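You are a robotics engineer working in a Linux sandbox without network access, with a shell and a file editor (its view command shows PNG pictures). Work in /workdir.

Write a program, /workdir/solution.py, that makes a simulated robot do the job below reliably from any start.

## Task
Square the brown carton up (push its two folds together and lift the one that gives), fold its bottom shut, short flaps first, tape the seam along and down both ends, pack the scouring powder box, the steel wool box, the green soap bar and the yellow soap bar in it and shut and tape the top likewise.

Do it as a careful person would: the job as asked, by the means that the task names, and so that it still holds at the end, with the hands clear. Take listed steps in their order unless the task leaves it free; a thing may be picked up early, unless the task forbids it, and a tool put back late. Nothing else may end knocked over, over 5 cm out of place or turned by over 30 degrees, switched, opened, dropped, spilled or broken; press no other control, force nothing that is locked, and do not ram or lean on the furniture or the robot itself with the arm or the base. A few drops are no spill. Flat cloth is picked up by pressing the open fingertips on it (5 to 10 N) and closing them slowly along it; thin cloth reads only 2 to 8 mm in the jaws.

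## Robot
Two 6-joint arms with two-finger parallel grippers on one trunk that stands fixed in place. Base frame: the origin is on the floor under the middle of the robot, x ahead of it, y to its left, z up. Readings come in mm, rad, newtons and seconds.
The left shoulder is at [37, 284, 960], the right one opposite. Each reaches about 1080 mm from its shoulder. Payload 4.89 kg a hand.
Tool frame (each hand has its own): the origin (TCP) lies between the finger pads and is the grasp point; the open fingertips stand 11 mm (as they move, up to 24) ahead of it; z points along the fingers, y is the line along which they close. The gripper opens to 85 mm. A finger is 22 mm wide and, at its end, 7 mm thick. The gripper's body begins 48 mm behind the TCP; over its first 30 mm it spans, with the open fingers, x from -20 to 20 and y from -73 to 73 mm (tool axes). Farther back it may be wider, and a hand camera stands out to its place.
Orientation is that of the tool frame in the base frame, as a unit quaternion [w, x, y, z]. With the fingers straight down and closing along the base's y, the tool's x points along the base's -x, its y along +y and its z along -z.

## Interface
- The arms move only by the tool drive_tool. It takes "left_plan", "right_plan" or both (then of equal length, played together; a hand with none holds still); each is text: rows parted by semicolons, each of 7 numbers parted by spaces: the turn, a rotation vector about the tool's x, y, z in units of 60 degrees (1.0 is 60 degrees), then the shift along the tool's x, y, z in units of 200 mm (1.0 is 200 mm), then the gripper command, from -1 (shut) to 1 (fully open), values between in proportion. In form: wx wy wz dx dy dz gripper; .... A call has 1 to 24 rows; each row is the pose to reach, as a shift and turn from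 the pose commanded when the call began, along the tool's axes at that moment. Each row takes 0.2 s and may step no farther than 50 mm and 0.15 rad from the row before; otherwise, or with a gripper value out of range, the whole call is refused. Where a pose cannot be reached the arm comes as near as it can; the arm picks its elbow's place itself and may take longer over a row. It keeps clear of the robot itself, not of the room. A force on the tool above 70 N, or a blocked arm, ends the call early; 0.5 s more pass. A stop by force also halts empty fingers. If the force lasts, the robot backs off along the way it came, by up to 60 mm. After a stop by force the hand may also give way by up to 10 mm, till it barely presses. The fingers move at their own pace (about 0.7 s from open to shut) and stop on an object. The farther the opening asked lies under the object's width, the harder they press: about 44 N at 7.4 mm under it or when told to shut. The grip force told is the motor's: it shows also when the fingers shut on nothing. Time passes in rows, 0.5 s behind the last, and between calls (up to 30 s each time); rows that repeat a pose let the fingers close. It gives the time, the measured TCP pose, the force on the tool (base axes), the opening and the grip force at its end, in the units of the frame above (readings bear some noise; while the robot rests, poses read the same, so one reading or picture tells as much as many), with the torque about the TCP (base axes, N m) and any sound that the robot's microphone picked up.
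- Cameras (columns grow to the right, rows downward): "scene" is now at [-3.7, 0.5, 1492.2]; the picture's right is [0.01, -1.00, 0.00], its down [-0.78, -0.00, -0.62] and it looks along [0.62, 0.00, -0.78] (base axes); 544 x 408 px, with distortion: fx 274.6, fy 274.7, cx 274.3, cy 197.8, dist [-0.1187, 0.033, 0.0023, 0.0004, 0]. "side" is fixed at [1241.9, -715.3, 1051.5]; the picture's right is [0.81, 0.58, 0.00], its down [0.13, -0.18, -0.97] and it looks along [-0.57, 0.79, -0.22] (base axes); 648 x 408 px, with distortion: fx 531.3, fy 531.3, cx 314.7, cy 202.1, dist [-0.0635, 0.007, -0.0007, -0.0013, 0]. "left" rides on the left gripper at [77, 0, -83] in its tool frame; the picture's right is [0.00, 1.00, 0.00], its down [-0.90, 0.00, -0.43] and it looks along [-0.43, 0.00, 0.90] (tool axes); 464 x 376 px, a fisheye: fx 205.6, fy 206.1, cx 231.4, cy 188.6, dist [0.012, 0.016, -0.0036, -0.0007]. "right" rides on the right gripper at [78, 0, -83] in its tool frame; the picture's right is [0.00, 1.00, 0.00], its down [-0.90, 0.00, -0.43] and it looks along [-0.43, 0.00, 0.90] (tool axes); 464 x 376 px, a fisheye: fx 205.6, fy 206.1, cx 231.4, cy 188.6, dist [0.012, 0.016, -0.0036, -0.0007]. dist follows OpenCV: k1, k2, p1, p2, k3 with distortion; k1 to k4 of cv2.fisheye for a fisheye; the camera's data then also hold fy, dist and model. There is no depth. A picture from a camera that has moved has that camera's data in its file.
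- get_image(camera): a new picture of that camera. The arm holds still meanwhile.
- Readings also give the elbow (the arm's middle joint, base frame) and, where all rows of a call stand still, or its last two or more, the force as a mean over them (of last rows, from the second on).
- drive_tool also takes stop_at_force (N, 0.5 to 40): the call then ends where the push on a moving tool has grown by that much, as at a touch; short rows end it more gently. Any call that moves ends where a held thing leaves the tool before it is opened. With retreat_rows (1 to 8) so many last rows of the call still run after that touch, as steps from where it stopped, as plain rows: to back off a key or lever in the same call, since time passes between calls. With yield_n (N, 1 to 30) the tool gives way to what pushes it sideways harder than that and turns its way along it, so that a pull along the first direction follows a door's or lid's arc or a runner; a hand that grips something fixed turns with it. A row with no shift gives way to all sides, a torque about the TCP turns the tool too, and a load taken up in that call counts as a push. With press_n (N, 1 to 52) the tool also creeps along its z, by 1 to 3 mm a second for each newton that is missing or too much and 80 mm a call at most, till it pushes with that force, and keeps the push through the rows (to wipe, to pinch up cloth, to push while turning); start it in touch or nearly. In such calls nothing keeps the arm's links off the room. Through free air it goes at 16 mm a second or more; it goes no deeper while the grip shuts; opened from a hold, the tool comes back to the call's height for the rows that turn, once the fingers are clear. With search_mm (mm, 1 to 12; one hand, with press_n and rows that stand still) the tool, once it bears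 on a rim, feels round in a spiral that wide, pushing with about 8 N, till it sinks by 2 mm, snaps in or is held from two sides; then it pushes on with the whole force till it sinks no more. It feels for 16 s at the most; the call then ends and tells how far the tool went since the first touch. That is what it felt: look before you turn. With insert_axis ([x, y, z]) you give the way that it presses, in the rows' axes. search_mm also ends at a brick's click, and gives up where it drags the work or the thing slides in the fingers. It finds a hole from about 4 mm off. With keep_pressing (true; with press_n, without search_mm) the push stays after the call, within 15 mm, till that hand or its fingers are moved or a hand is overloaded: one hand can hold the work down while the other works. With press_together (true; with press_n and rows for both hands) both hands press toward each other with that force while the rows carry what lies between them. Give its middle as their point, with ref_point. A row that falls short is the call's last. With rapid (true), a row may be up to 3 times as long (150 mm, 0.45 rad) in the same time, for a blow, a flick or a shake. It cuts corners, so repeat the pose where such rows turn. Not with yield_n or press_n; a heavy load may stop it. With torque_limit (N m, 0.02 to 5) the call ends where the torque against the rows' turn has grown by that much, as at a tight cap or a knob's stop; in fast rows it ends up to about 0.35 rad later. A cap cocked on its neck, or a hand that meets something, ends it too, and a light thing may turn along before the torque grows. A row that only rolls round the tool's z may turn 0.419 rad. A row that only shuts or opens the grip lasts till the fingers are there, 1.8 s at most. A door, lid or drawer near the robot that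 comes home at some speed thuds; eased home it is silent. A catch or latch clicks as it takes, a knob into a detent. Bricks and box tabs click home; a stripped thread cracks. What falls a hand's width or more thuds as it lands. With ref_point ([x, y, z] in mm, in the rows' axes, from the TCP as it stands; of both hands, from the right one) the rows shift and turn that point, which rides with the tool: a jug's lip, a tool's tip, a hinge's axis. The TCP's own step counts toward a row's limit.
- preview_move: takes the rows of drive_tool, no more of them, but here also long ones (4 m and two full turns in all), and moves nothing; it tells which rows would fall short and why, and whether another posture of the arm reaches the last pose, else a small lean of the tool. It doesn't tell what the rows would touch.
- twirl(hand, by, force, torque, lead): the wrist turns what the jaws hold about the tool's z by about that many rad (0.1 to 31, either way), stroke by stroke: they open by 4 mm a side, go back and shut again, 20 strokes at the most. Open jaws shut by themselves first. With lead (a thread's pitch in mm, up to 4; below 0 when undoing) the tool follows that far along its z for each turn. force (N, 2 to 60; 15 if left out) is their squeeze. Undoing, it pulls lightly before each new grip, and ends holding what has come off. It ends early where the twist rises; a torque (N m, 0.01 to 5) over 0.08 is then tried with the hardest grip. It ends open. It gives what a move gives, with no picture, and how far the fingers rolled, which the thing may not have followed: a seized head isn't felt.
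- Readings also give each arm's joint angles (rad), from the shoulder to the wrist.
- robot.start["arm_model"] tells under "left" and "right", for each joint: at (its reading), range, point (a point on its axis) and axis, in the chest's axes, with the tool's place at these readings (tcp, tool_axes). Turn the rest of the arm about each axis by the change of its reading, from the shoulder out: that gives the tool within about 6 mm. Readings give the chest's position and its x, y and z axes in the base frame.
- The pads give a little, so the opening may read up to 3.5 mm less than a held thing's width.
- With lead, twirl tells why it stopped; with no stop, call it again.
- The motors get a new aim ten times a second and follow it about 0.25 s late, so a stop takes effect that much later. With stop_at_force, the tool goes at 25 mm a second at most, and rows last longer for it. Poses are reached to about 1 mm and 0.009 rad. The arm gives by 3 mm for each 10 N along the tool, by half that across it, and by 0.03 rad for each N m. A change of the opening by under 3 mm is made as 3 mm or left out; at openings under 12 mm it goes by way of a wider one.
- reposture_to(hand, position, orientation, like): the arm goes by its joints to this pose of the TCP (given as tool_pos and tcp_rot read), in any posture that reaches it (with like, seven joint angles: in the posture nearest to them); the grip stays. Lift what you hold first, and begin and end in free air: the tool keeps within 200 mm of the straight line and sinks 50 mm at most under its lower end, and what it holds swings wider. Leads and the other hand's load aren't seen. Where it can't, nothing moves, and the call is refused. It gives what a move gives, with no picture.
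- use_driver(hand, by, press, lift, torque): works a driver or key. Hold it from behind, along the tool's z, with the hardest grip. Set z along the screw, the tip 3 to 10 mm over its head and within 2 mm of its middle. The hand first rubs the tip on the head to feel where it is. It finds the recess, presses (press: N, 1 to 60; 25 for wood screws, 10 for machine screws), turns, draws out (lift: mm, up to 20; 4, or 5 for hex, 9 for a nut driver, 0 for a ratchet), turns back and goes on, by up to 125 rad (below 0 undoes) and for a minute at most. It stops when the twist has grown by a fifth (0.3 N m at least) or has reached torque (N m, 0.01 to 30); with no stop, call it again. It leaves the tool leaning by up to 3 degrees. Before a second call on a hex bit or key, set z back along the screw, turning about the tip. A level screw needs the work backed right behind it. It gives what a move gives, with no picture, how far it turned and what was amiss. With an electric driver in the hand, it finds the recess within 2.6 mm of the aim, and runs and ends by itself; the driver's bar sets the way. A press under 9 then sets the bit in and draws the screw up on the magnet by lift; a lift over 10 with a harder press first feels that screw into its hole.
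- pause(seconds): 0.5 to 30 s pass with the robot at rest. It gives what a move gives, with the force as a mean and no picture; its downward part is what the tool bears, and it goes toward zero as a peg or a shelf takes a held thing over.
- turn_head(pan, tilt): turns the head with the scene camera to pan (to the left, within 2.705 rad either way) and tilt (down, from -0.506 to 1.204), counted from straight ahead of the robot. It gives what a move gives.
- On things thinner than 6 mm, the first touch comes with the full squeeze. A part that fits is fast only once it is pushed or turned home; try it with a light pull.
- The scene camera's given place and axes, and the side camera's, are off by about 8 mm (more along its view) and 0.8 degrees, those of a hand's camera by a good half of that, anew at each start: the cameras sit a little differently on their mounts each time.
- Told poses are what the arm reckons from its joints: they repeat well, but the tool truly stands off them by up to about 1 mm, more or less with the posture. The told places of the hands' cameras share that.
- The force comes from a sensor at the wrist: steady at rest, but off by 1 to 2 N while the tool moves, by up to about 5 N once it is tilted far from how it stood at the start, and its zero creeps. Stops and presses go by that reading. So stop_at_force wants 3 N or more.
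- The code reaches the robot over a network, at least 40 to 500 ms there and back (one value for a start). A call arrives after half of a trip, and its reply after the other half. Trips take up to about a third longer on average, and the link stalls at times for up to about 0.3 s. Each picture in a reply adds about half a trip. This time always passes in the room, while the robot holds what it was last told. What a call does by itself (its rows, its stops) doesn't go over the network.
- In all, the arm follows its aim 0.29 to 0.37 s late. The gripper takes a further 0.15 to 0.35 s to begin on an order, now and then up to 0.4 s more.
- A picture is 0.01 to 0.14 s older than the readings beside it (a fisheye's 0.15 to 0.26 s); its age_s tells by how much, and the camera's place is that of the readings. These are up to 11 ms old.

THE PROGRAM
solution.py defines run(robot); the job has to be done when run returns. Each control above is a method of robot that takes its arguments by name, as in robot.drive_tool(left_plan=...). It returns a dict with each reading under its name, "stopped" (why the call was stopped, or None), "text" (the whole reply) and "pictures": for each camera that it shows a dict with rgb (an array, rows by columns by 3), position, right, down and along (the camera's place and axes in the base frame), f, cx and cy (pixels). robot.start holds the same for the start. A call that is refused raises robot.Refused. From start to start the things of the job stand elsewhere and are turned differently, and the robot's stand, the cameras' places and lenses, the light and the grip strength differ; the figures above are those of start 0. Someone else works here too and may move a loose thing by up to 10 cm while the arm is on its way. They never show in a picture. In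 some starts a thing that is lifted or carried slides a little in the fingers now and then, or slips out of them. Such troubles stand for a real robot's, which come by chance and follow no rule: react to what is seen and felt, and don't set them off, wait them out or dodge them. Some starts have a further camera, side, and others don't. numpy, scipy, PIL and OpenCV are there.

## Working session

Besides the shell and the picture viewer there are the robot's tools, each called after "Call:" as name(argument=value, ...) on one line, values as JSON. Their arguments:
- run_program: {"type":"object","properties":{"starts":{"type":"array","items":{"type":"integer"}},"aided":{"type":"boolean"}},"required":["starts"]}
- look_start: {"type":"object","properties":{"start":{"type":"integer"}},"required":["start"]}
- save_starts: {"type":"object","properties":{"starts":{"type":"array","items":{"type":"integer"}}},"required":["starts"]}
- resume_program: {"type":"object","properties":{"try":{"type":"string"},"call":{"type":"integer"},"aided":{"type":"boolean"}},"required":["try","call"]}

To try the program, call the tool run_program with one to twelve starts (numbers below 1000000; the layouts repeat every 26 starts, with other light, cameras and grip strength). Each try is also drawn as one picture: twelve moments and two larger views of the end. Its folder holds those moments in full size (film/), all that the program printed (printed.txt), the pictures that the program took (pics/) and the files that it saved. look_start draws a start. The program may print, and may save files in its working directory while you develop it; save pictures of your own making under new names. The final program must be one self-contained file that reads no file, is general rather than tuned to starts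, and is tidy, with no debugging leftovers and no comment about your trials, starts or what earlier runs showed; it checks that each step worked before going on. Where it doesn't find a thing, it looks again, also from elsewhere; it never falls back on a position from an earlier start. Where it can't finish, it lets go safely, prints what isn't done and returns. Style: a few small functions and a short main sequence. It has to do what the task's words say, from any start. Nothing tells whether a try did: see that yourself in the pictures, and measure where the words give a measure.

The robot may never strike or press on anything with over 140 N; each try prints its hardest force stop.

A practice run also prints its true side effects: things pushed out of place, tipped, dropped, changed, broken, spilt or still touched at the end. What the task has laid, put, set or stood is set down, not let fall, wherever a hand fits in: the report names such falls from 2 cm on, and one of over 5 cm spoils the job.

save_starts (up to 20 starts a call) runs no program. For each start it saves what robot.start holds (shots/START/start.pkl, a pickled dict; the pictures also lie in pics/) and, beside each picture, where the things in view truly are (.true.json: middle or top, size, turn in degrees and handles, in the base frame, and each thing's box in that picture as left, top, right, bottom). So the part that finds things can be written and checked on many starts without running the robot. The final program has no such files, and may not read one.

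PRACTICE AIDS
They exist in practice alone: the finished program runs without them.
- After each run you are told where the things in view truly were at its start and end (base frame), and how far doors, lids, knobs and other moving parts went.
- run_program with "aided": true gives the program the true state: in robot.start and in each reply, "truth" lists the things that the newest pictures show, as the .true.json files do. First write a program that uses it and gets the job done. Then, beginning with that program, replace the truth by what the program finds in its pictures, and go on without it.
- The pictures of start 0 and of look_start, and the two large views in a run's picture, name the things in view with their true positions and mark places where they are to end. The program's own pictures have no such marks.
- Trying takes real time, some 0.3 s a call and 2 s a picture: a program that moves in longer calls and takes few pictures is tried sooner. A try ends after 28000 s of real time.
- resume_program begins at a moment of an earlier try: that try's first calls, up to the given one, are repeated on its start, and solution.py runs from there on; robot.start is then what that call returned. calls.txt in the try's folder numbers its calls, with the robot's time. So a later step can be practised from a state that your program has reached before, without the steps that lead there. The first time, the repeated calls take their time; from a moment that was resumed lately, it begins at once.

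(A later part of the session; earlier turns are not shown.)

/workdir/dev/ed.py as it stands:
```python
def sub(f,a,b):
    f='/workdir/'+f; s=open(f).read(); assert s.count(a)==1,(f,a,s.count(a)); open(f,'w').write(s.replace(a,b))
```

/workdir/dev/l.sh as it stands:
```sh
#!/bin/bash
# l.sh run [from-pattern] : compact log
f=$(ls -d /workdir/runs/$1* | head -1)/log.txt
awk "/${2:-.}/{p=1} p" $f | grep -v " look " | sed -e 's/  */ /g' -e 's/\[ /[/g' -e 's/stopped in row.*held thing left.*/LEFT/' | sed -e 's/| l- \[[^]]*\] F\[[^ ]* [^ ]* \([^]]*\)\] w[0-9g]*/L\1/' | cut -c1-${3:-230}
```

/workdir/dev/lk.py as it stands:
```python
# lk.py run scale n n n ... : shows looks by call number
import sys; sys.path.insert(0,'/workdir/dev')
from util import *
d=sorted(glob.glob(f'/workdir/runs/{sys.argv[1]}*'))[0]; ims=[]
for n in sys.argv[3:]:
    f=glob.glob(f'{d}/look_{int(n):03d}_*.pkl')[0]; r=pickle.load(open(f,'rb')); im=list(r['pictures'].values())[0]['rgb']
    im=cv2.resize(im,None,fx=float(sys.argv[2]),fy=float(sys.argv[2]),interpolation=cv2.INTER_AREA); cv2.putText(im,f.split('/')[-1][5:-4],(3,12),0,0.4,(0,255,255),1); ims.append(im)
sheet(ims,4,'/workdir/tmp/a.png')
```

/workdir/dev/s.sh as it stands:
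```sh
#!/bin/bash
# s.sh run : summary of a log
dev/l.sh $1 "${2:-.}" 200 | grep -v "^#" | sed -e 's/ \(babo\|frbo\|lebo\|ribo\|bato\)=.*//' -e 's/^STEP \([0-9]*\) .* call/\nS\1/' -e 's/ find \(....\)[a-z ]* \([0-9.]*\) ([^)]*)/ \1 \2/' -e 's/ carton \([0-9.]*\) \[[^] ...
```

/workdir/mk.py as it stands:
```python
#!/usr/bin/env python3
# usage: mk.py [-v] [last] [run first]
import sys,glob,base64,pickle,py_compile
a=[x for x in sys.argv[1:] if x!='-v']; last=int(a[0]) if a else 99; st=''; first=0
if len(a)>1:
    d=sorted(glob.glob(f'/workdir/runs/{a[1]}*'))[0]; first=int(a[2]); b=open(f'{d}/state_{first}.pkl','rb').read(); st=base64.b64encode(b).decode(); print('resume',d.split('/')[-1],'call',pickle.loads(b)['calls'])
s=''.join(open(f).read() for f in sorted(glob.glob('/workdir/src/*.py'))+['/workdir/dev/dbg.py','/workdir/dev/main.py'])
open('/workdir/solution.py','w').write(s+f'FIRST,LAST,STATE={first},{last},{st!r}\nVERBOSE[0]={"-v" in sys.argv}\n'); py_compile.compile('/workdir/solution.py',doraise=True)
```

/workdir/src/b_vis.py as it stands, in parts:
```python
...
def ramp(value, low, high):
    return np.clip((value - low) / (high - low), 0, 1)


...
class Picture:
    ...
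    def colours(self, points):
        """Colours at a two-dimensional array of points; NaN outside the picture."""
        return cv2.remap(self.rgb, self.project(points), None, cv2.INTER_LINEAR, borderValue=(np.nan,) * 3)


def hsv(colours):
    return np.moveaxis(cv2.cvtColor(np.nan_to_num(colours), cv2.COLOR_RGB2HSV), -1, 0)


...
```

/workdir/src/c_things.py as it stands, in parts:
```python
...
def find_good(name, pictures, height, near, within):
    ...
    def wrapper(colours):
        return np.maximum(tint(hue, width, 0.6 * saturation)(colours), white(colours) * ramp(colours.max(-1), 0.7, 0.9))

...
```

```bash
cd /workdir && cat > tmp/e.py <<'EOF'
import sys; sys.path.insert(0,'dev')
from ed import sub
sub('src/c_things.py',"ramp(colours.max(-1), 0.7, 0.9)","ramp(hsv(colours)[2], 0.7, 0.9)")
EOF
python3 tmp/e.py && ./mk.py 0 && rm -rf runs/056_*; df -h /workdir | tail -1; du -sh runs
```

```text
/dev/vda        252G  2.9G   79G   4% /
1.4G	runs
```

Call:
run_program(starts=[2], aided=true)

```text
start 2: the program ran to its end; ended at 38 s after 14 calls; force stops 0; side effects: none; picture: runs/057_start2/film.png
truly, at the start (base frame, mm): brown carton middle [691.0, 37.0, 739.0], turned 2.0 degrees; scouring powder box middle [392.0, 93.0, 760.0], turned -2.0 degrees; brown carton inside top [692.0, -8.0, 815.0], turned 2.0 degrees; steel wool box middle [492.0, 91.0, 759.0], turned 2.0 degrees; green soap bar middle [389.0, -31.0, 756.0], turned 1.0 degrees; yellow soap bar middle [489.0, -33.0, 756.0], turned -4.0 degrees; brown carton left top flap middle [653.0, 121.0, 745.0], turned to 0.0 degrees (shut 90.0, open 0.0); brown carton front top flap middle [688.0, 125.0, 739.0], turned to 0.0 degrees (shut 90.0, open 0.0);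 carton leaflet middle [842.0, 350.0, 869.0], turned 1.0 degrees; brown carton left wall middle [656.0, 36.0, 745.0], turned to 2.0 degrees (shut 90.0, open 0.0); checked towel middle [481.0, 416.0, 762.0], its own corners [[390.0, 456.0, 738.0], [490.0, 406.0, 738.0], [583.0, 374.0, 738.0], [454.0, 501.0, 738.0]], 23% lying open; brown carton back top flap middle [838.0, 130.0, 748.0], turned to 0.0 degrees (shut 90.0, open 0.0); brown carton left bottom flap middle [658.0, -49.0, 745.0], turned to 0.0 degrees (shut 90.0, open 0.0); blue tray middle [440.0, 30.0, 743.0], turned -1.0 degrees; brown carton back wall middle [841.0, 41.0, 748.0], turned to 178.0 degrees (shut 90.0, open 0.0); brown carton front bottom flap middle [693.0, -52.0, 739.0], turned to 0.0 degrees (shut 90.0, open 0.0)
truly, at the end (base frame, mm): brown carton middle [691.0, 37.0, 739.0], turned 2.0 degrees; scouring powder box middle [392.0, 93.0, 760.0], turned -2.0 degrees; brown carton inside top [692.0, -8.0, 815.0], turned 2.0 degrees; steel wool box middle [492.0, 91.0, 759.0], turned 2.0 degrees; green soap bar middle [389.0, -31.0, 756.0], turned 1.0 degrees; yellow soap bar middle [489.0, -33.0, 756.0], turned -4.0 degrees; blue tray middle [440.0, 30.0, 743.0], turned -1.0 degrees; brown carton left wall middle [656.0, 36.0, 745.0], turned to 2.0 degrees (shut 90.0, open 0.0); brown carton left top flap middle [653.0, 121.0, 745.0], turned to 0.0 degrees (shut 90.0, open 0.0); brown carton left bottom flap middle [658.0, -49.0, 745.0], turned to 0.0 degrees (shut 90.0, open 0.0); brown carton front top flap middle [688.0, 125.0, 739.0], turned to 0.0 degrees (shut 90.0, open 0.0); brown carton front bottom flap middle [693.0, -52.0, 739.0], turned to 0.0 degrees (shut 90.0, open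 0.0); checked towel middle [481.0, 416.0, 762.0], its own corners [[390.0, 456.0, 738.0], [490.0, 406.0, 738.0], [583.0, 374.0, 738.0], [454.0, 501.0, 738.0]], 23% lying open
truly, parts that move: brown carton left top flap turns from 90 (shut) to 0 (open) degrees: 0 at the start, 0 to 0 on the way, 0 at the end; brown carton front top flap turns from 90 (shut) to 0 (open) degrees: 0 at the start, 0 to 0 on the way, 0 at the end; brown carton left wall turns from 90 (shut) to 0 (open) degrees: 2 at the start, 2 to 2 on the way, 2 at the end; brown carton back top flap turns from 90 (shut) to 0 (open) degrees: 0 at the start, 0 to 0 on the way, 0 at the end; brown carton left bottom flap turns from 90 (shut) to 0 (open) degrees: 0 at the start, 0 to 0 on the way, 0 at the end; brown carton back wall turns from 90 (shut) to 0 (open) degrees: 178 at the start, 178 to 178 on the way, 178 at the end; brown carton front bottom flap turns from 90 (shut) to 0 (open) degrees: 0 at the start, 0 to 0 on the way, 0 at the end; brown carton right bottom flap turns from 90 (shut) to 0 (open) degrees: -0 at the start, -0 to -0 on the way, -0 at the end
```

```bash
cd /workdir && dev/s.sh 057_start2 && ./mk.py
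```

```text
 tray 0.60; flat 0.68 e(-5 -2 -0.6); find gun 0.84 (1047 45 87.0); scou 0.71 e(2 3 0.5); stee 0.68 e(1 -1 0.4); gree 0.73 e(1 -0 -1.6); yell 0.71 e(1 -3 0.5); tray 0.60; flat 0.68 e(-4 -2 -0.6); find gun 0.84 (1048 45 87.3); scou 0.71 e(2 2 -0.0); stee 0.68 e(2 -2 -1.0); gree 0.74 e(1 1 -1.4); yell 0.71 e(2 -2 0.4); tray 0.59 e(1 -4 -0.6); scou 0.88 e(0 -2 -0.6); stee 0.76 e(-0 -2 0.6); gree 0.86 e(-1 -4 -0.5); yell 0.76 e(-1 -5 0.3)
S1 14 t=38;
```

Call:
run_program(starts=[2,3,4,5,7,8], aided=true)

```text
start 2: the program ran to its end; ended at 1143 s after 441 calls; force stops 0; side effects: none; picture: runs/058_start2/film.png
truly, at the start (base frame, mm): brown carton middle [691.0, 37.0, 739.0], turned 2.0 degrees; scouring powder box middle [392.0, 93.0, 760.0], turned -2.0 degrees; brown carton inside top [692.0, -8.0, 815.0], turned 2.0 degrees; steel wool box middle [492.0, 91.0, 759.0], turned 2.0 degrees; green soap bar middle [389.0, -31.0, 756.0], turned 1.0 degrees; yellow soap bar middle [489.0, -33.0, 756.0], turned -4.0 degrees; brown carton left top flap middle [653.0, 121.0, 745.0], turned to 0.0 degrees (shut 90.0, open 0.0); brown carton front top flap middle [688.0, 125.0, 739.0], turned to 0.0 degrees (shut 90.0, open 0.0); carton leaflet middle [842.0, 350.0, 869.0], turned 1.0 degrees; brown carton left wall middle [656.0, 36.0, 745.0], turned to 2.0 degrees (shut 90.0, open 0.0); checked towel middle [481.0, 416.0, 762.0], its own corners [[390.0, 456.0, 738.0], [490.0, 406.0, 738.0], [583.0, 374.0, 738.0], [454.0, 501.0, 738.0]], 23% lying open; brown carton back top flap middle [838.0, 130.0, 748.0], turned to 0.0 degrees (shut 90.0, open 0.0); brown carton left bottom flap middle [658.0, -49.0, 745.0], turned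 to 0.0 degrees (shut 90.0, open 0.0); blue tray middle [440.0, 30.0, 743.0], turned -1.0 degrees; brown carton back wall middle [841.0, 41.0, 748.0], turned to 178.0 degrees (shut 90.0, open 0.0); brown carton front bottom flap middle [693.0, -52.0, 739.0], turned to 0.0 degrees (shut 90.0, open 0.0)
truly, at the end (base frame, mm): brown carton middle [770.0, 40.0, 789.0], turned -33.0 degrees; scouring powder box middle [766.0, -52.0, 763.0], turned -124.0 degrees; brown carton inside top [728.0, -25.0, 745.0], turned -33.0 degrees; steel wool box middle [770.0, -54.0, 800.0], turned 56.0 degrees; green soap bar middle [684.0, 3.0, 759.0], turned -124.0 degrees; yellow soap bar middle [684.0, 3.0, 789.0], turned 56.0 degrees; checked towel middle [481.0, 416.0, 762.0], its own corners [[390.0, 456.0, 738.0], [490.0, 406.0, 738.0], [583.0, 374.0, 738.0], [454.0, 501.0, 738.0]], 23% lying open
truly, parts that move: brown carton left top flap turns from 90 (shut) to 0 (open) degrees: 0 at the start, 0 to 96.4 on the way, 89.9 at the end; brown carton front top flap turns from 90 (shut) to 0 (open) degrees: 0 at the start, 0 to 90.4 on the way, 90.2 at the end; brown carton left wall turns from 90 (shut) to 0 (open) degrees: 2 at the start, 2 to 135 on the way, 88.2 at the end; brown carton back top flap turns from 90 (shut) to 0 (open) degrees: 0 at the start, -0.8 to 90.3 on the way, 90.2 at the end; brown carton left bottom flap turns from 90 (shut) to 0 (open) degrees: 0 at the start, 0 to 95.9 on the way, 89.7 at the end; brown carton back wall turns from 90 (shut) to 0 (open) degrees: 178 at the start, 45 to 178 on the way, 91.8 at the end; brown carton front bottom flap turns from 90 (shut) to 0 (open) degrees: 0 at the start, 0 to 90.3 on the way, 90 at the end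; brown carton right bottom flap turns from 90 (shut) to 0 (open) degrees: -0 at the start, -0.1 to 92.4 on the way, 89.7 at the end
ALL DONE t=1143

start 3: the program ran to its end; ended at 1108 s after 425 calls; force stops 0; side effects: none; picture: runs/058_start3/film.png
truly, at the start (base frame, mm): brown carton middle [759.0, -161.0, 734.0], turned -49.0 degrees; scouring powder box middle [602.0, 150.0, 755.0], turned -46.0 degrees; brown carton inside top [725.0, -190.0, 810.0], turned -49.0 degrees; steel wool box middle [672.0, 79.0, 754.0], turned -42.0 degrees; green soap bar middle [514.0, 62.0, 751.0], turned -43.0 degrees; yellow soap bar middle [585.0, -9.0, 751.0], turned -48.0 degrees; blue tray middle [593.0, 70.0, 738.0], turned -45.0 degrees; brown carton back bottom flap middle [790.0, -332.0, 743.0], turned to 0.0 degrees (shut 90.0, open 0.0); brown carton front bottom flap middle [692.0, -219.0, 734.0], turned to 0.0 degrees (shut 90.0, open 0.0); brown carton left bottom flap middle [671.0, -190.0, 740.0], turned to 0.0 degrees (shut 90.0, open 0.0); brown carton right bottom flap middle [816.0, -356.0, 736.0], turned to -0.0 degrees (shut 90.0, open 0.0); brown carton back wall middle [857.0, -274.0, 743.0], turned to 178.0 degrees (shut 90.0, open 0.0); brown carton left wall middle [736.0, -134.0, 740.0], turned to 2.0 degrees (shut 90.0, open 0.0); brown carton right wall middle [880.0, -301.0, 736.0], turned to 2.0 degrees (shut 90.0, open 0.0); checked towel middle [882.0, 279.0, 757.0], its own corners [[848.0, 372.0, 733.0], [881.0, 266.0, 733.0], [923.0, 177.0, 733.0], [924.0, 358.0, 733.0]], 23% lying open; brown carton left top flap middle [800.0, -79.0, 740.0], turned to 0.0 degrees (shut 90.0, open 0.0)
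truly, at the end (base frame, mm): brown carton middle [781.0, -84.0, 784.0], turned -26.0 degrees; scouring powder box middle [791.0, -172.0, 758.0], turned -116.0 degrees; brown carton inside top [748.0, -153.0, 740.0], turned -26.0 degrees; steel wool box middle [795.0, -176.0, 795.0], turned -116.0 degrees; green soap bar middle [705.0, -130.0, 754.0], turned 64.0 degrees; yellow soap bar middle [706.0, -131.0, 784.0], turned 64.0 degrees; brown carton back top flap middle [736.0, -190.0, 835.0], turned to 90.3 degrees (shut 90.0, open 0.0); brown carton back wall middle [719.0, -224.0, 784.0], turned to 92.0 degrees (shut 90.0, open 0.0); brown carton left top flap middle [684.0, -121.0, 831.0], turned to 90.0 degrees (shut 90.0, open 0.0)
truly, parts that move: brown carton back bottom flap turns from 90 (shut) to 0 (open) degrees: 0 at the start, 0 to 90.4 on the way, 90 at the end; brown carton front bottom flap turns from 90 (shut) to 0 (open) degrees: 0 at the start, 0 to 90.3 on the way, 90 at the end; brown carton left bottom flap turns from 90 (shut) to 0 (open) degrees: 0 at the start, 0 to 98.6 on the way, 89.7 at the end; brown carton right bottom flap turns from 90 (shut) to 0 (open) degrees: -0 at the start, -0 to 92.8 on the way, 89.7 at the end; brown carton back wall turns from 90 (shut) to 0 (open) degrees: 178 at the start, 45 to 178 on the way, 92 at the end; brown carton left wall turns from 90 (shut) to 0 (open) degrees: 2 at the start, 2 to 135 on the way, 88 at the end; brown carton right wall turns from 90 (shut) to 0 (open) degrees: 2 at the start, 2 to 135 on the way, 88 at the end; brown carton left top flap turns from 90 (shut) to 0 (open) degrees: 0 at the start, 0 to 99.1 on the way, 90 at the end
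ALL DONE t=1108

start 4: the program ran to its end; ended at 1287 s after 433 calls; force stops 0; side effects: none; picture: runs/058_start4/film.png
truly, at the start (base frame, mm): brown carton middle [738.0, -69.0, 740.0], turned -30.0 degrees; scouring powder box middle [409.0, 50.0, 761.0], turned -11.0 degrees; brown carton inside top [715.0, -107.0, 817.0], turned -30.0 degrees; steel wool box middle [507.0, 32.0, 760.0], turned -7.0 degrees; green soap bar middle [386.0, -72.0, 757.0], turned -8.0 degrees; yellow soap bar middle [485.0, -90.0, 757.0], turned -13.0 degrees; blue tray middle [447.0, -20.0, 745.0], turned -10.0 degrees; checked towel middle [532.0, 352.0, 764.0], its own corners [[444.0, 398.0, 739.0], [540.0, 341.0, 739.0], [631.0, 303.0, 739.0], [511.0, 439.0, 739.0]], 23% lying open; brown carton left top flap middle [751.0, 23.0, 747.0], turned to 0.0 degrees (shut 90.0, open 0.0); brown carton left wall middle [708.0, -51.0, 747.0], turned to 2.0 degrees (shut 90.0, open 0.0); brown carton back bottom flap middle [822.0, -221.0, 749.0], turned to 0.0 degrees (shut 90.0, open 0.0); brown carton right bottom flap middle [854.0, -236.0, 743.0], turned to -0.0 degrees (shut 90.0, open 0.0); brown carton front bottom flap middle [693.0, -145.0, 740.0], turned to 0.0 degrees (shut 90.0, open 0.0); brown carton front top flap middle [783.0, 8.0, 740.0], turned to 0.0 degrees (shut 90.0, open 0.0); brown carton left bottom flap middle [665.0, -124.0, 747.0], turned to 0.0 degrees (shut 90.0, open 0.0); carton leaflet middle [903.0, 252.0, 871.0], turned 0.0 degrees
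truly, at the end (base frame, mm): brown carton middle [689.0, -201.0, 791.0], turned 149.0 degrees; scouring powder box middle [767.0, -160.0, 764.0], turned -121.0 degrees; brown carton inside top [728.0, -135.0, 746.0], turned 149.0 degrees; steel wool box middle [770.0, -162.0, 801.0], turned 58.0 degrees; green soap bar middle [679.0, -107.0, 760.0], turned -121.0 degrees; yellow soap bar middle [682.0, -108.0, 790.0], turned -121.0 degrees; checked towel middle [532.0, 352.0, 764.0], its own corners [[444.0, 398.0, 739.0], [540.0, 341.0, 739.0], [631.0, 303.0, 739.0], [511.0, 439.0, 739.0]], 23% lying open; brown carton front top flap middle [708.0, -168.0, 841.0], turned to 90.2 degrees (shut 90.0, open 0.0)
truly, parts that move: brown carton left top flap turns from 90 (shut) to 0 (open) degrees: 0 at the start, -0.1 to 92.4 on the way, 90 at the end; brown carton left wall turns from 90 (shut) to 0 (open) degrees: 2 at the start, 2 to 135 on the way, 89.3 at the end; brown carton back bottom flap turns from 90 (shut) to 0 (open) degrees: 0 at the start, -0.1 to 90.4 on the way, 90 at the end; brown carton right bottom flap turns from 90 (shut) to 0 (open) degrees: -0 at the start, -0.1 to 92.8 on the way, 89.7 at the end; brown carton front bottom flap turns from 90 (shut) to 0 (open) degrees: 0 at the start, 0 to 90.3 on the way, 90 at the end; brown carton front top flap turns from 90 (shut) to 0 (open) degrees: 0 at the start, 0 to 90.3 on the way, 90.2 at the end; brown carton left bottom flap turns from 90 (shut) to 0 (open) degrees: 0 at the start, 0 to 97.9 on the way, 89.7 at the end; brown carton back wall turns from 90 (shut) to 0 (open) degrees: 178 at the start, 45 to 178 on the way, 90.7 at the end
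ALL DONE t=1287

start 5: the program ran to its end; ended at 1211 s after 437 calls; force stops 0; side effects: none; picture: runs/058_start5/film.png
truly, at the start (base frame, mm): brown carton middle [687.0, 32.0, 747.0], turned -10.0 degrees; scouring powder box middle [371.0, 113.0, 768.0], turned -3.0 degrees; brown carton inside top [680.0, -12.0, 823.0], turned -10.0 degrees; steel wool box middle [471.0, 110.0, 767.0], turned 1.0 degrees; green soap bar middle [367.0, -11.0, 764.0], turned 0.0 degrees; yellow soap bar middle [467.0, -14.0, 764.0], turned -5.0 degrees; checked towel middle [480.0, 414.0, 770.0], its own corners [[390.0, 456.0, 746.0], [488.0, 404.0, 746.0], [581.0, 370.0, 746.0], [455.0, 500.0, 746.0]], 23% lying open; brown carton left bottom flap middle [638.0, -46.0, 753.0], turned to 0.0 degrees (shut 90.0, open 0.0); brown carton left top flap middle [667.0, 121.0, 753.0], turned to 0.0 degrees (shut 90.0, open 0.0); brown carton front bottom flap middle [672.0, -56.0, 747.0], turned to 0.0 degrees (shut 90.0, open 0.0); brown carton front top flap middle [702.0, 119.0, 747.0], turned to 0.0 degrees (shut 90.0, open 0.0); brown carton left wall middle [652.0, 38.0, 753.0], turned to 2.0 degrees (shut 90.0, open 0.0); blue tray middle [419.0, 49.0, 751.0], turned -2.0 degrees; carton leaflet middle [849.0, 317.0, 877.0], turned 1.0 degrees; brown carton back bottom flap middle [820.0, -81.0, 756.0], turned to 0.0 degrees (shut 90.0, open 0.0); brown carton right bottom flap middle [855.0, -83.0, 749.0], turned to -0.0 degrees (shut 90.0, open 0.0)
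truly, at the end (base frame, mm): brown carton middle [753.0, 22.0, 797.0], turned -37.0 degrees; scouring powder box middle [746.0, -70.0, 771.0], turned -128.0 degrees; brown carton inside top [706.0, -39.0, 753.0], turned -37.0 degrees; steel wool box middle [745.0, -71.0, 808.0], turned 51.0 degrees; green soap bar middle [664.0, -7.0, 767.0], turned -128.0 degrees; yellow soap bar middle [664.0, -8.0, 797.0], turned -127.0 degrees; checked towel middle [480.0, 414.0, 770.0], its own corners [[390.0, 456.0, 746.0], [488.0, 404.0, 746.0], [581.0, 370.0, 746.0], [455.0, 500.0, 746.0]], 23% lying open; blue tray middle [419.0, 49.0, 751.0], turned -2.0 degrees
truly, parts that move: brown carton left bottom flap turns from 90 (shut) to 0 (open) degrees: 0 at the start, 0 to 97.6 on the way, 89.7 at the end; brown carton left top flap turns from 90 (shut) to 0 (open) degrees: 0 at the start, 0 to 97.9 on the way, 90 at the end; brown carton front bottom flap turns from 90 (shut) to 0 (open) degrees: 0 at the start, 0 to 90.3 on the way, 90 at the end; brown carton front top flap turns from 90 (shut) to 0 (open) degrees: 0 at the start, 0 to 90.4 on the way, 90.3 at the end; brown carton left wall turns from 90 (shut) to 0 (open) degrees: 2 at the start, 2 to 135 on the way, 87.9 at the end; brown carton back bottom flap turns from 90 (shut) to 0 (open) degrees: 0 at the start, -1.5 to 90.3 on the way, 90 at the end; brown carton right bottom flap turns from 90 (shut) to 0 (open) degrees: -0 at the start, -0 to 93.9 on the way, 89.7 at the end; brown carton back wall turns from 90 (shut) to 0 (open) degrees: 178 at the start, 45 to 178 on the way, 92.1 at the end
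ALL DONE t=1210

start 7: the program ran to its end; ended at 1226 s after 478 calls; force stops 0; side effects: none; picture: runs/058_start7/film.png
truly, at the start (base frame, mm): scouring powder box middle [373.0, 93.0, 772.0], turned -3.0 degrees; brown carton inside top [686.0, -102.0, 827.0], turned -6.0 degrees; steel wool box middle [473.0, 89.0, 771.0], turned 1.0 degrees; green soap bar middle [368.0, -31.0, 768.0], turned 0.0 degrees; yellow soap bar middle [468.0, -35.0, 768.0], turned -5.0 degrees; brown carton left bottom flap middle [647.0, -138.0, 757.0], turned to 0.0 degrees (shut 90.0, open 0.0); brown carton front bottom flap middle [682.0, -146.0, 750.0], turned to 0.0 degrees (shut 90.0, open 0.0); carton leaflet middle [847.0, 302.0, 881.0], turned -2.0 degrees; brown carton left top flap middle [665.0, 31.0, 757.0], turned to 0.0 degrees (shut 90.0, open 0.0); checked towel middle [499.0, 398.0, 774.0], its own corners [[410.0, 441.0, 750.0], [508.0, 388.0, 749.0], [600.0, 353.0, 750.0], [475.0, 484.0, 750.0]], 23% lying open; brown carton front top flap middle [700.0, 31.0, 750.0], turned to 0.0 degrees (shut 90.0, open 0.0); brown carton back bottom flap middle [831.0, -161.0, 760.0], turned to 0.0 degrees (shut 90.0, open 0.0); brown carton left wall middle [656.0, -53.0, 757.0], turned to 2.0 degrees (shut 90.0, open 0.0); brown carton right bottom flap middle [866.0, -161.0, 753.0], turned to -0.0 degrees (shut 90.0, open 0.0); blue tray middle [420.0, 29.0, 755.0], turned -2.0 degrees; brown carton back wall middle [840.0, -73.0, 760.0], turned to 178.0 degrees (shut 90.0, open 0.0)
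truly, at the end (base frame, mm): brown carton middle [687.0, -151.0, 801.0], turned 152.0 degrees; scouring powder box middle [763.0, -106.0, 775.0], turned -118.0 degrees; brown carton inside top [723.0, -83.0, 756.0], turned 152.0 degrees; steel wool box middle [762.0, -105.0, 812.0], turned 62.0 degrees; green soap bar middle [673.0, -55.0, 771.0], turned -118.0 degrees; yellow soap bar middle [675.0, -58.0, 801.0], turned -119.0 degrees; checked towel middle [499.0, 398.0, 774.0], its own corners [[410.0, 441.0, 750.0], [508.0, 388.0, 749.0], [600.0, 353.0, 750.0], [475.0, 484.0, 750.0]], 23% lying open
truly, parts that move: brown carton left bottom flap turns from 90 (shut) to 0 (open) degrees: 0 at the start, 0 to 98.3 on the way, 89.7 at the end; brown carton front bottom flap turns from 90 (shut) to 0 (open) degrees: 0 at the start, 0 to 90.3 on the way, 90 at the end; brown carton left top flap turns from 90 (shut) to 0 (open) degrees: 0 at the start, 0 to 92.8 on the way, 90 at the end; brown carton front top flap turns from 90 (shut) to 0 (open) degrees: 0 at the start, -0.1 to 90.3 on the way, 90.2 at the end; brown carton back bottom flap turns from 90 (shut) to 0 (open) degrees: 0 at the start, 0 to 90.3 on the way, 90 at the end; brown carton left wall turns from 90 (shut) to 0 (open) degrees: 2 at the start, 2 to 135 on the way, 87.8 at the end; brown carton right bottom flap turns from 90 (shut) to 0 (open) degrees: -0 at the start, -0 to 93 on the way, 89.7 at the end; brown carton back wall turns from 90 (shut) to 0 (open) degrees: 178 at the start, 45 to 178 on the way, 92.2 at the end
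   RETRY 288 pack a hand met something where it should move freely
ALL DONE t=1226

start 8: the program ran to its end; ended at 1109 s after 430 calls; force stops 0; side effects: none; picture: runs/058_start8/film.png
truly, at the start (base frame, mm): brown carton middle [707.0, 99.0, 738.0], turned -9.0 degrees; scouring powder box middle [354.0, 205.0, 759.0], turned 2.0 degrees; brown carton inside top [701.0, 54.0, 815.0], turned -9.0 degrees; steel wool box middle [454.0, 211.0, 758.0], turned 6.0 degrees; green soap bar middle [361.0, 82.0, 755.0], turned 5.0 degrees; yellow soap bar middle [461.0, 87.0, 755.0], turned 0.0 degrees; checked towel middle [439.0, 519.0, 762.0], its own corners [[345.0, 552.0, 737.0], [449.0, 509.0, 737.0], [544.0, 485.0, 737.0], [405.0, 601.0, 737.0]], 23% lying open; carton leaflet middle [817.0, 464.0, 869.0], turned 4.0 degrees; brown carton left bottom flap middle [660.0, 20.0, 745.0], turned to 0.0 degrees (shut 90.0, open 0.0); brown carton front bottom flap middle [694.0, 11.0, 738.0], turned to 0.0 degrees (shut 90.0, open 0.0); brown carton left top flap middle [685.0, 188.0, 745.0], turned to 0.0 degrees (shut 90.0, open 0.0); brown carton front top flap middle [721.0, 186.0, 738.0], turned to 0.0 degrees (shut 90.0, open 0.0); brown carton left wall middle [673.0, 104.0, 745.0], turned to 2.0 degrees (shut 90.0, open 0.0); brown carton back bottom flap middle [843.0, -11.0, 747.0], turned to 0.0 degrees (shut 90.0, open 0.0); blue tray middle [407.0, 146.0, 743.0], turned 3.0 degrees
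truly, at the end (base frame, mm): brown carton middle [727.0, 140.0, 789.0], turned -22.0 degrees; scouring powder box middle [745.0, 47.0, 763.0], turned -112.0 degrees; brown carton inside top [699.0, 69.0, 744.0], turned -22.0 degrees; steel wool box middle [747.0, 48.0, 800.0], turned -113.0 degrees; green soap bar middle [650.0, 88.0, 759.0], turned -112.0 degrees; yellow soap bar middle [652.0, 86.0, 789.0], turned -113.0 degrees; checked towel middle [439.0, 519.0, 762.0], its own corners [[345.0, 552.0, 737.0], [449.0, 509.0, 737.0], [544.0, 485.0, 737.0], [405.0, 601.0, 737.0]], 23% lying open; brown carton left top flap middle [633.0, 96.0, 836.0], turned to 90.0 degrees (shut 90.0, open 0.0); blue tray middle [407.0, 146.0, 743.0], turned 3.0 degrees; brown carton left wall middle [597.0, 110.0, 789.0], turned to 88.1 degrees (shut 90.0, open 0.0); brown carton front top flap middle [713.0, 104.0, 839.0], turned to 90.3 degrees (shut 90.0, open 0.0)
truly, parts that move: brown carton left bottom flap turns from 90 (shut) to 0 (open) degrees: 0 at the start, 0 to 92.9 on the way, 89.7 at the end; brown carton front bottom flap turns from 90 (shut) to 0 (open) degrees: 0 at the start, 0 to 90.3 on the way, 90 at the end; brown carton left top flap turns from 90 (shut) to 0 (open) degrees: 0 at the start, 0 to 98.3 on the way, 90 at the end; brown carton front top flap turns from 90 (shut) to 0 (open) degrees: 0 at the start, -2.4 to 90.4 on the way, 90.3 at the end; brown carton left wall turns from 90 (shut) to 0 (open) degrees: 2 at the start, 2 to 135 on the way, 88.1 at the end; brown carton back bottom flap turns from 90 (shut) to 0 (open) degrees: 0 at the start, 0 to 90.3 on the way, 90 at the end; brown carton back wall turns from 90 (shut) to 0 (open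) degrees: 178 at the start, 45 to 178 on the way, 91.9 at the end; brown carton back top flap turns from 90 (shut) to 0 (open) degrees: 0 at the start, 0 to 90.3 on the way, 90.2 at the end
ALL DONE t=1109
```

```bash
cd /workdir; for s in 2 3 4 5 7 8; do echo "== $s"; grep -E "rolled|cut|in hand|from home|set at|packed" runs/058_start$s/log.txt | sed -e 's/rip/r/g; s/  */ /g; s/rolled//; s/depth/d/' | tr '\n' ';'; echo; done; dev/l.sh 058_start7 "#28[0-9]" 200 | head -24
```

```text
== 2
 in hand 0.6342689 [ 1.2 -3.6 -1. ];  rr d 27.4;  rr d -0.9;  rrrrr d 1.6;  rr d -1.1; cut rrsnap; set at -5.1; packed 0.79; set at 4.4; packed 0.94; set at 0.2; packed 0.76; set at 0.6; packed 0.66; in hand 0.62778264 [ 1.8 -1.6 -0.4];  rrr d 15.4;  rrr d 4.3;  rrrrr d 5.5;  rrr d 3.5; cut rrrsnap; gun from home 151 21; gun from home 29 5;
== 3
 in hand 0.5650726 [2. 1.6 1. ];  rr d 23.6;  rr d -0.2;  rrrrr d 4.3;  rrr d 2.3; cut rrrsnap; set at -7.2; packed 0.84; set at -0.0; packed 0.82; set at 2.1; packed 0.78; set at 0.2; packed 0.74; in hand 0.55090076 [ 1.5 -2.2 0.3];  rrr d 17.5;  rrr d 3.4;  rrrrr d 4.9;  rrr d 3.6; cut rrrsnap; gun from home 1 1;
== 4
 in hand 0.54241335 [ 1.8 -0.7 0.5];  rr d 25.2;  rrr d 2.2;  rrrrr d 4.1;  rrr d 8.9; cut rrrsnap; set at -1.6; packed 0.78; set at -2.2; packed 0.93; set at 1.0; packed 0.72; set at 0.3; packed 0.61; in hand 0.61255604 [ 2.9 -0.5 0.2];  rrr d 17.8;  rrr d 2.9;  rrrrr d 4.4;  rrr d 7.6; cut rrrsnap; gun from home 90 32; gun from home 28 10;
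== 5
 in hand 0.66436917 [ 1. -1.3 -0. ];  rr d 25.4;  rrr d 4.8;  rrrrr d 4.8;  rrr d 2.6; cut rrrsnap; set at -0.3; packed 0.79; set at -0.8; packed 0.92; set at 2.1; packed 0.79; set at -0.1; packed 0.73; in hand 0.6604839 [ 0.4 -1.3 0.3];  rr d 11.3;  rrr d 4.2;  rrrrr d 4.9;  rrr d 1.0; cut rrrsnap; gun from home 80 19; gun from home 23 6;
== 7
 in hand 0.6084036 [2.2 1.2 0.6];  rrr d 31.1;  rrr d 2.3;  rrrrr d 5.4;  rrr d 0.6; cut rrrsnap; set at -1.3; packed 0.81; set at -2.4; packed 0.94; set at 1.5; packed 0.77; set at -0.9; packed 0.80; in hand 0.57548845 [3.5 2.9 1.5];  rrr d 17.4;  rrr d 0.6;  rrrrr d 6.4;  rrr d 7.5; cut rrrsnap; gun from home 98 21; gun from home 25 8;
== 8
 in hand 0.56873184 [ 1.4 -1.5 -1.2];  rr d 26.4;  rr d 1.6;  rrrrr d 4.0;  rr d 2.2; cut rrsnap; set at -1.6; packed 0.74; set at -0.1; packed 0.81; set at -1.1; packed 0.74; set at -0.7; packed 0.75; in hand 0.634143 [ 0.5 -0.4 1.1];  rrr d 15.8;  rrr d 2.8;  rrrrr d 4.8;  rrr d 3.9; cut rrrsnap; gun from home 189 31; gun from home 26 6;
#280 t=765 | r7 [653 -116 1136] F[-1.2 -0.6 -1.4] w85 
 carton 0.83 [722. -81. 802.] corner 88.6 87.9 e [0. 1. 1.] babo=90 frbo=90 ribo=90
#282 t=769 | l7 [449 108 978] F[0.2 0.3 -1.3] w85 
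 find steel wool box 0.59 (473 88 90.9) e(0 -1 -0.1)
 grasp right (0, 15, 0, 180) 13
#284 t=772 | l7 [440 330 1090] F[0.1 0.9 -1.9] w85 
#285 t=776 | r16 [473 93 854] F[-0.7 0.8 -1.1] w75 
 find steel wool box 0.45 (474 90 90.5) e(59 -0 2.5)
 grasp right (0, 15, 0, 180) 13
#287 t=778 | r1 [473 94 830] F[-1.4 1.6 -1.5] w75 
#288 t=780 | r2 [473 94 805] F[-1. 1.2 -0.6] w76 touch 
 RETRY 288 pack a hand met something where it should move freely
#289 t=781 | l3 [440 330 1090] F[-0.1 1.2 -1. ] w85 
#290 t=782 | l1 [429 336 1111] F[-0.3 1.2 -1.2] w85 
#291 t=783 | l1 [429 336 1111] F[-0.2 1.1 -1. ] w85 
#292 t=784 | r3 [473 94 805] F[-1.3 1. -1.1] w83 
#293 t=785 | r1 [473 100 829] F[-0.9 1.2 -1.6] w84 
#294 t=787 | r4 [472 100 980] F[-1.4 1.1 -1.5] w84 
#295 t=791 | r16 [467 -421 1089] F[-2.2 -1.3 -1. ] w84 
#296 t=797 | l12 [696 -2 1134] F[-0.7 0. -1. ] w85 
#298 t=799 | r8 [606 -139 1119] F[-1.1 -1. -0.5] w84 
 carton 0.81 [721. -82. 802.] corner 88.1 87.9 e [-1. -0. 1.] babo=90 frbo=90 ribo=90
#300 t=804 | l8 [447 110 978] F[-0.3 0.2 -1.1] w85 
 find steel wool box 0.67 (404 91 87.4) e(0 -2 -0.6)
```

View /workdir/runs/058_start5/film.png

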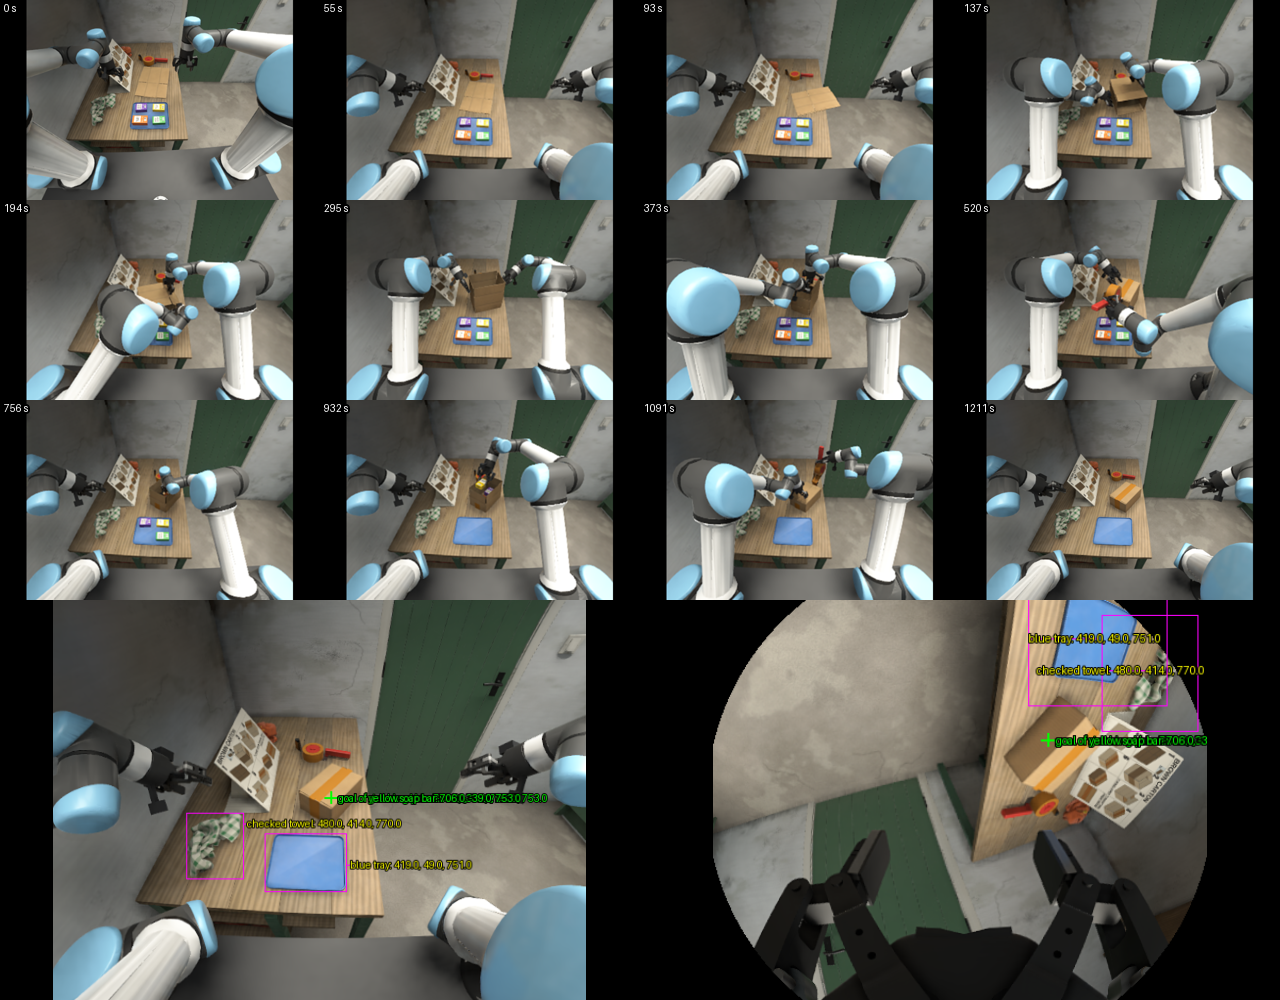

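```bash
cd /workdir && python3 dev/lk.py 058_start7 1 283 286 301
```

```text
(no output)
```

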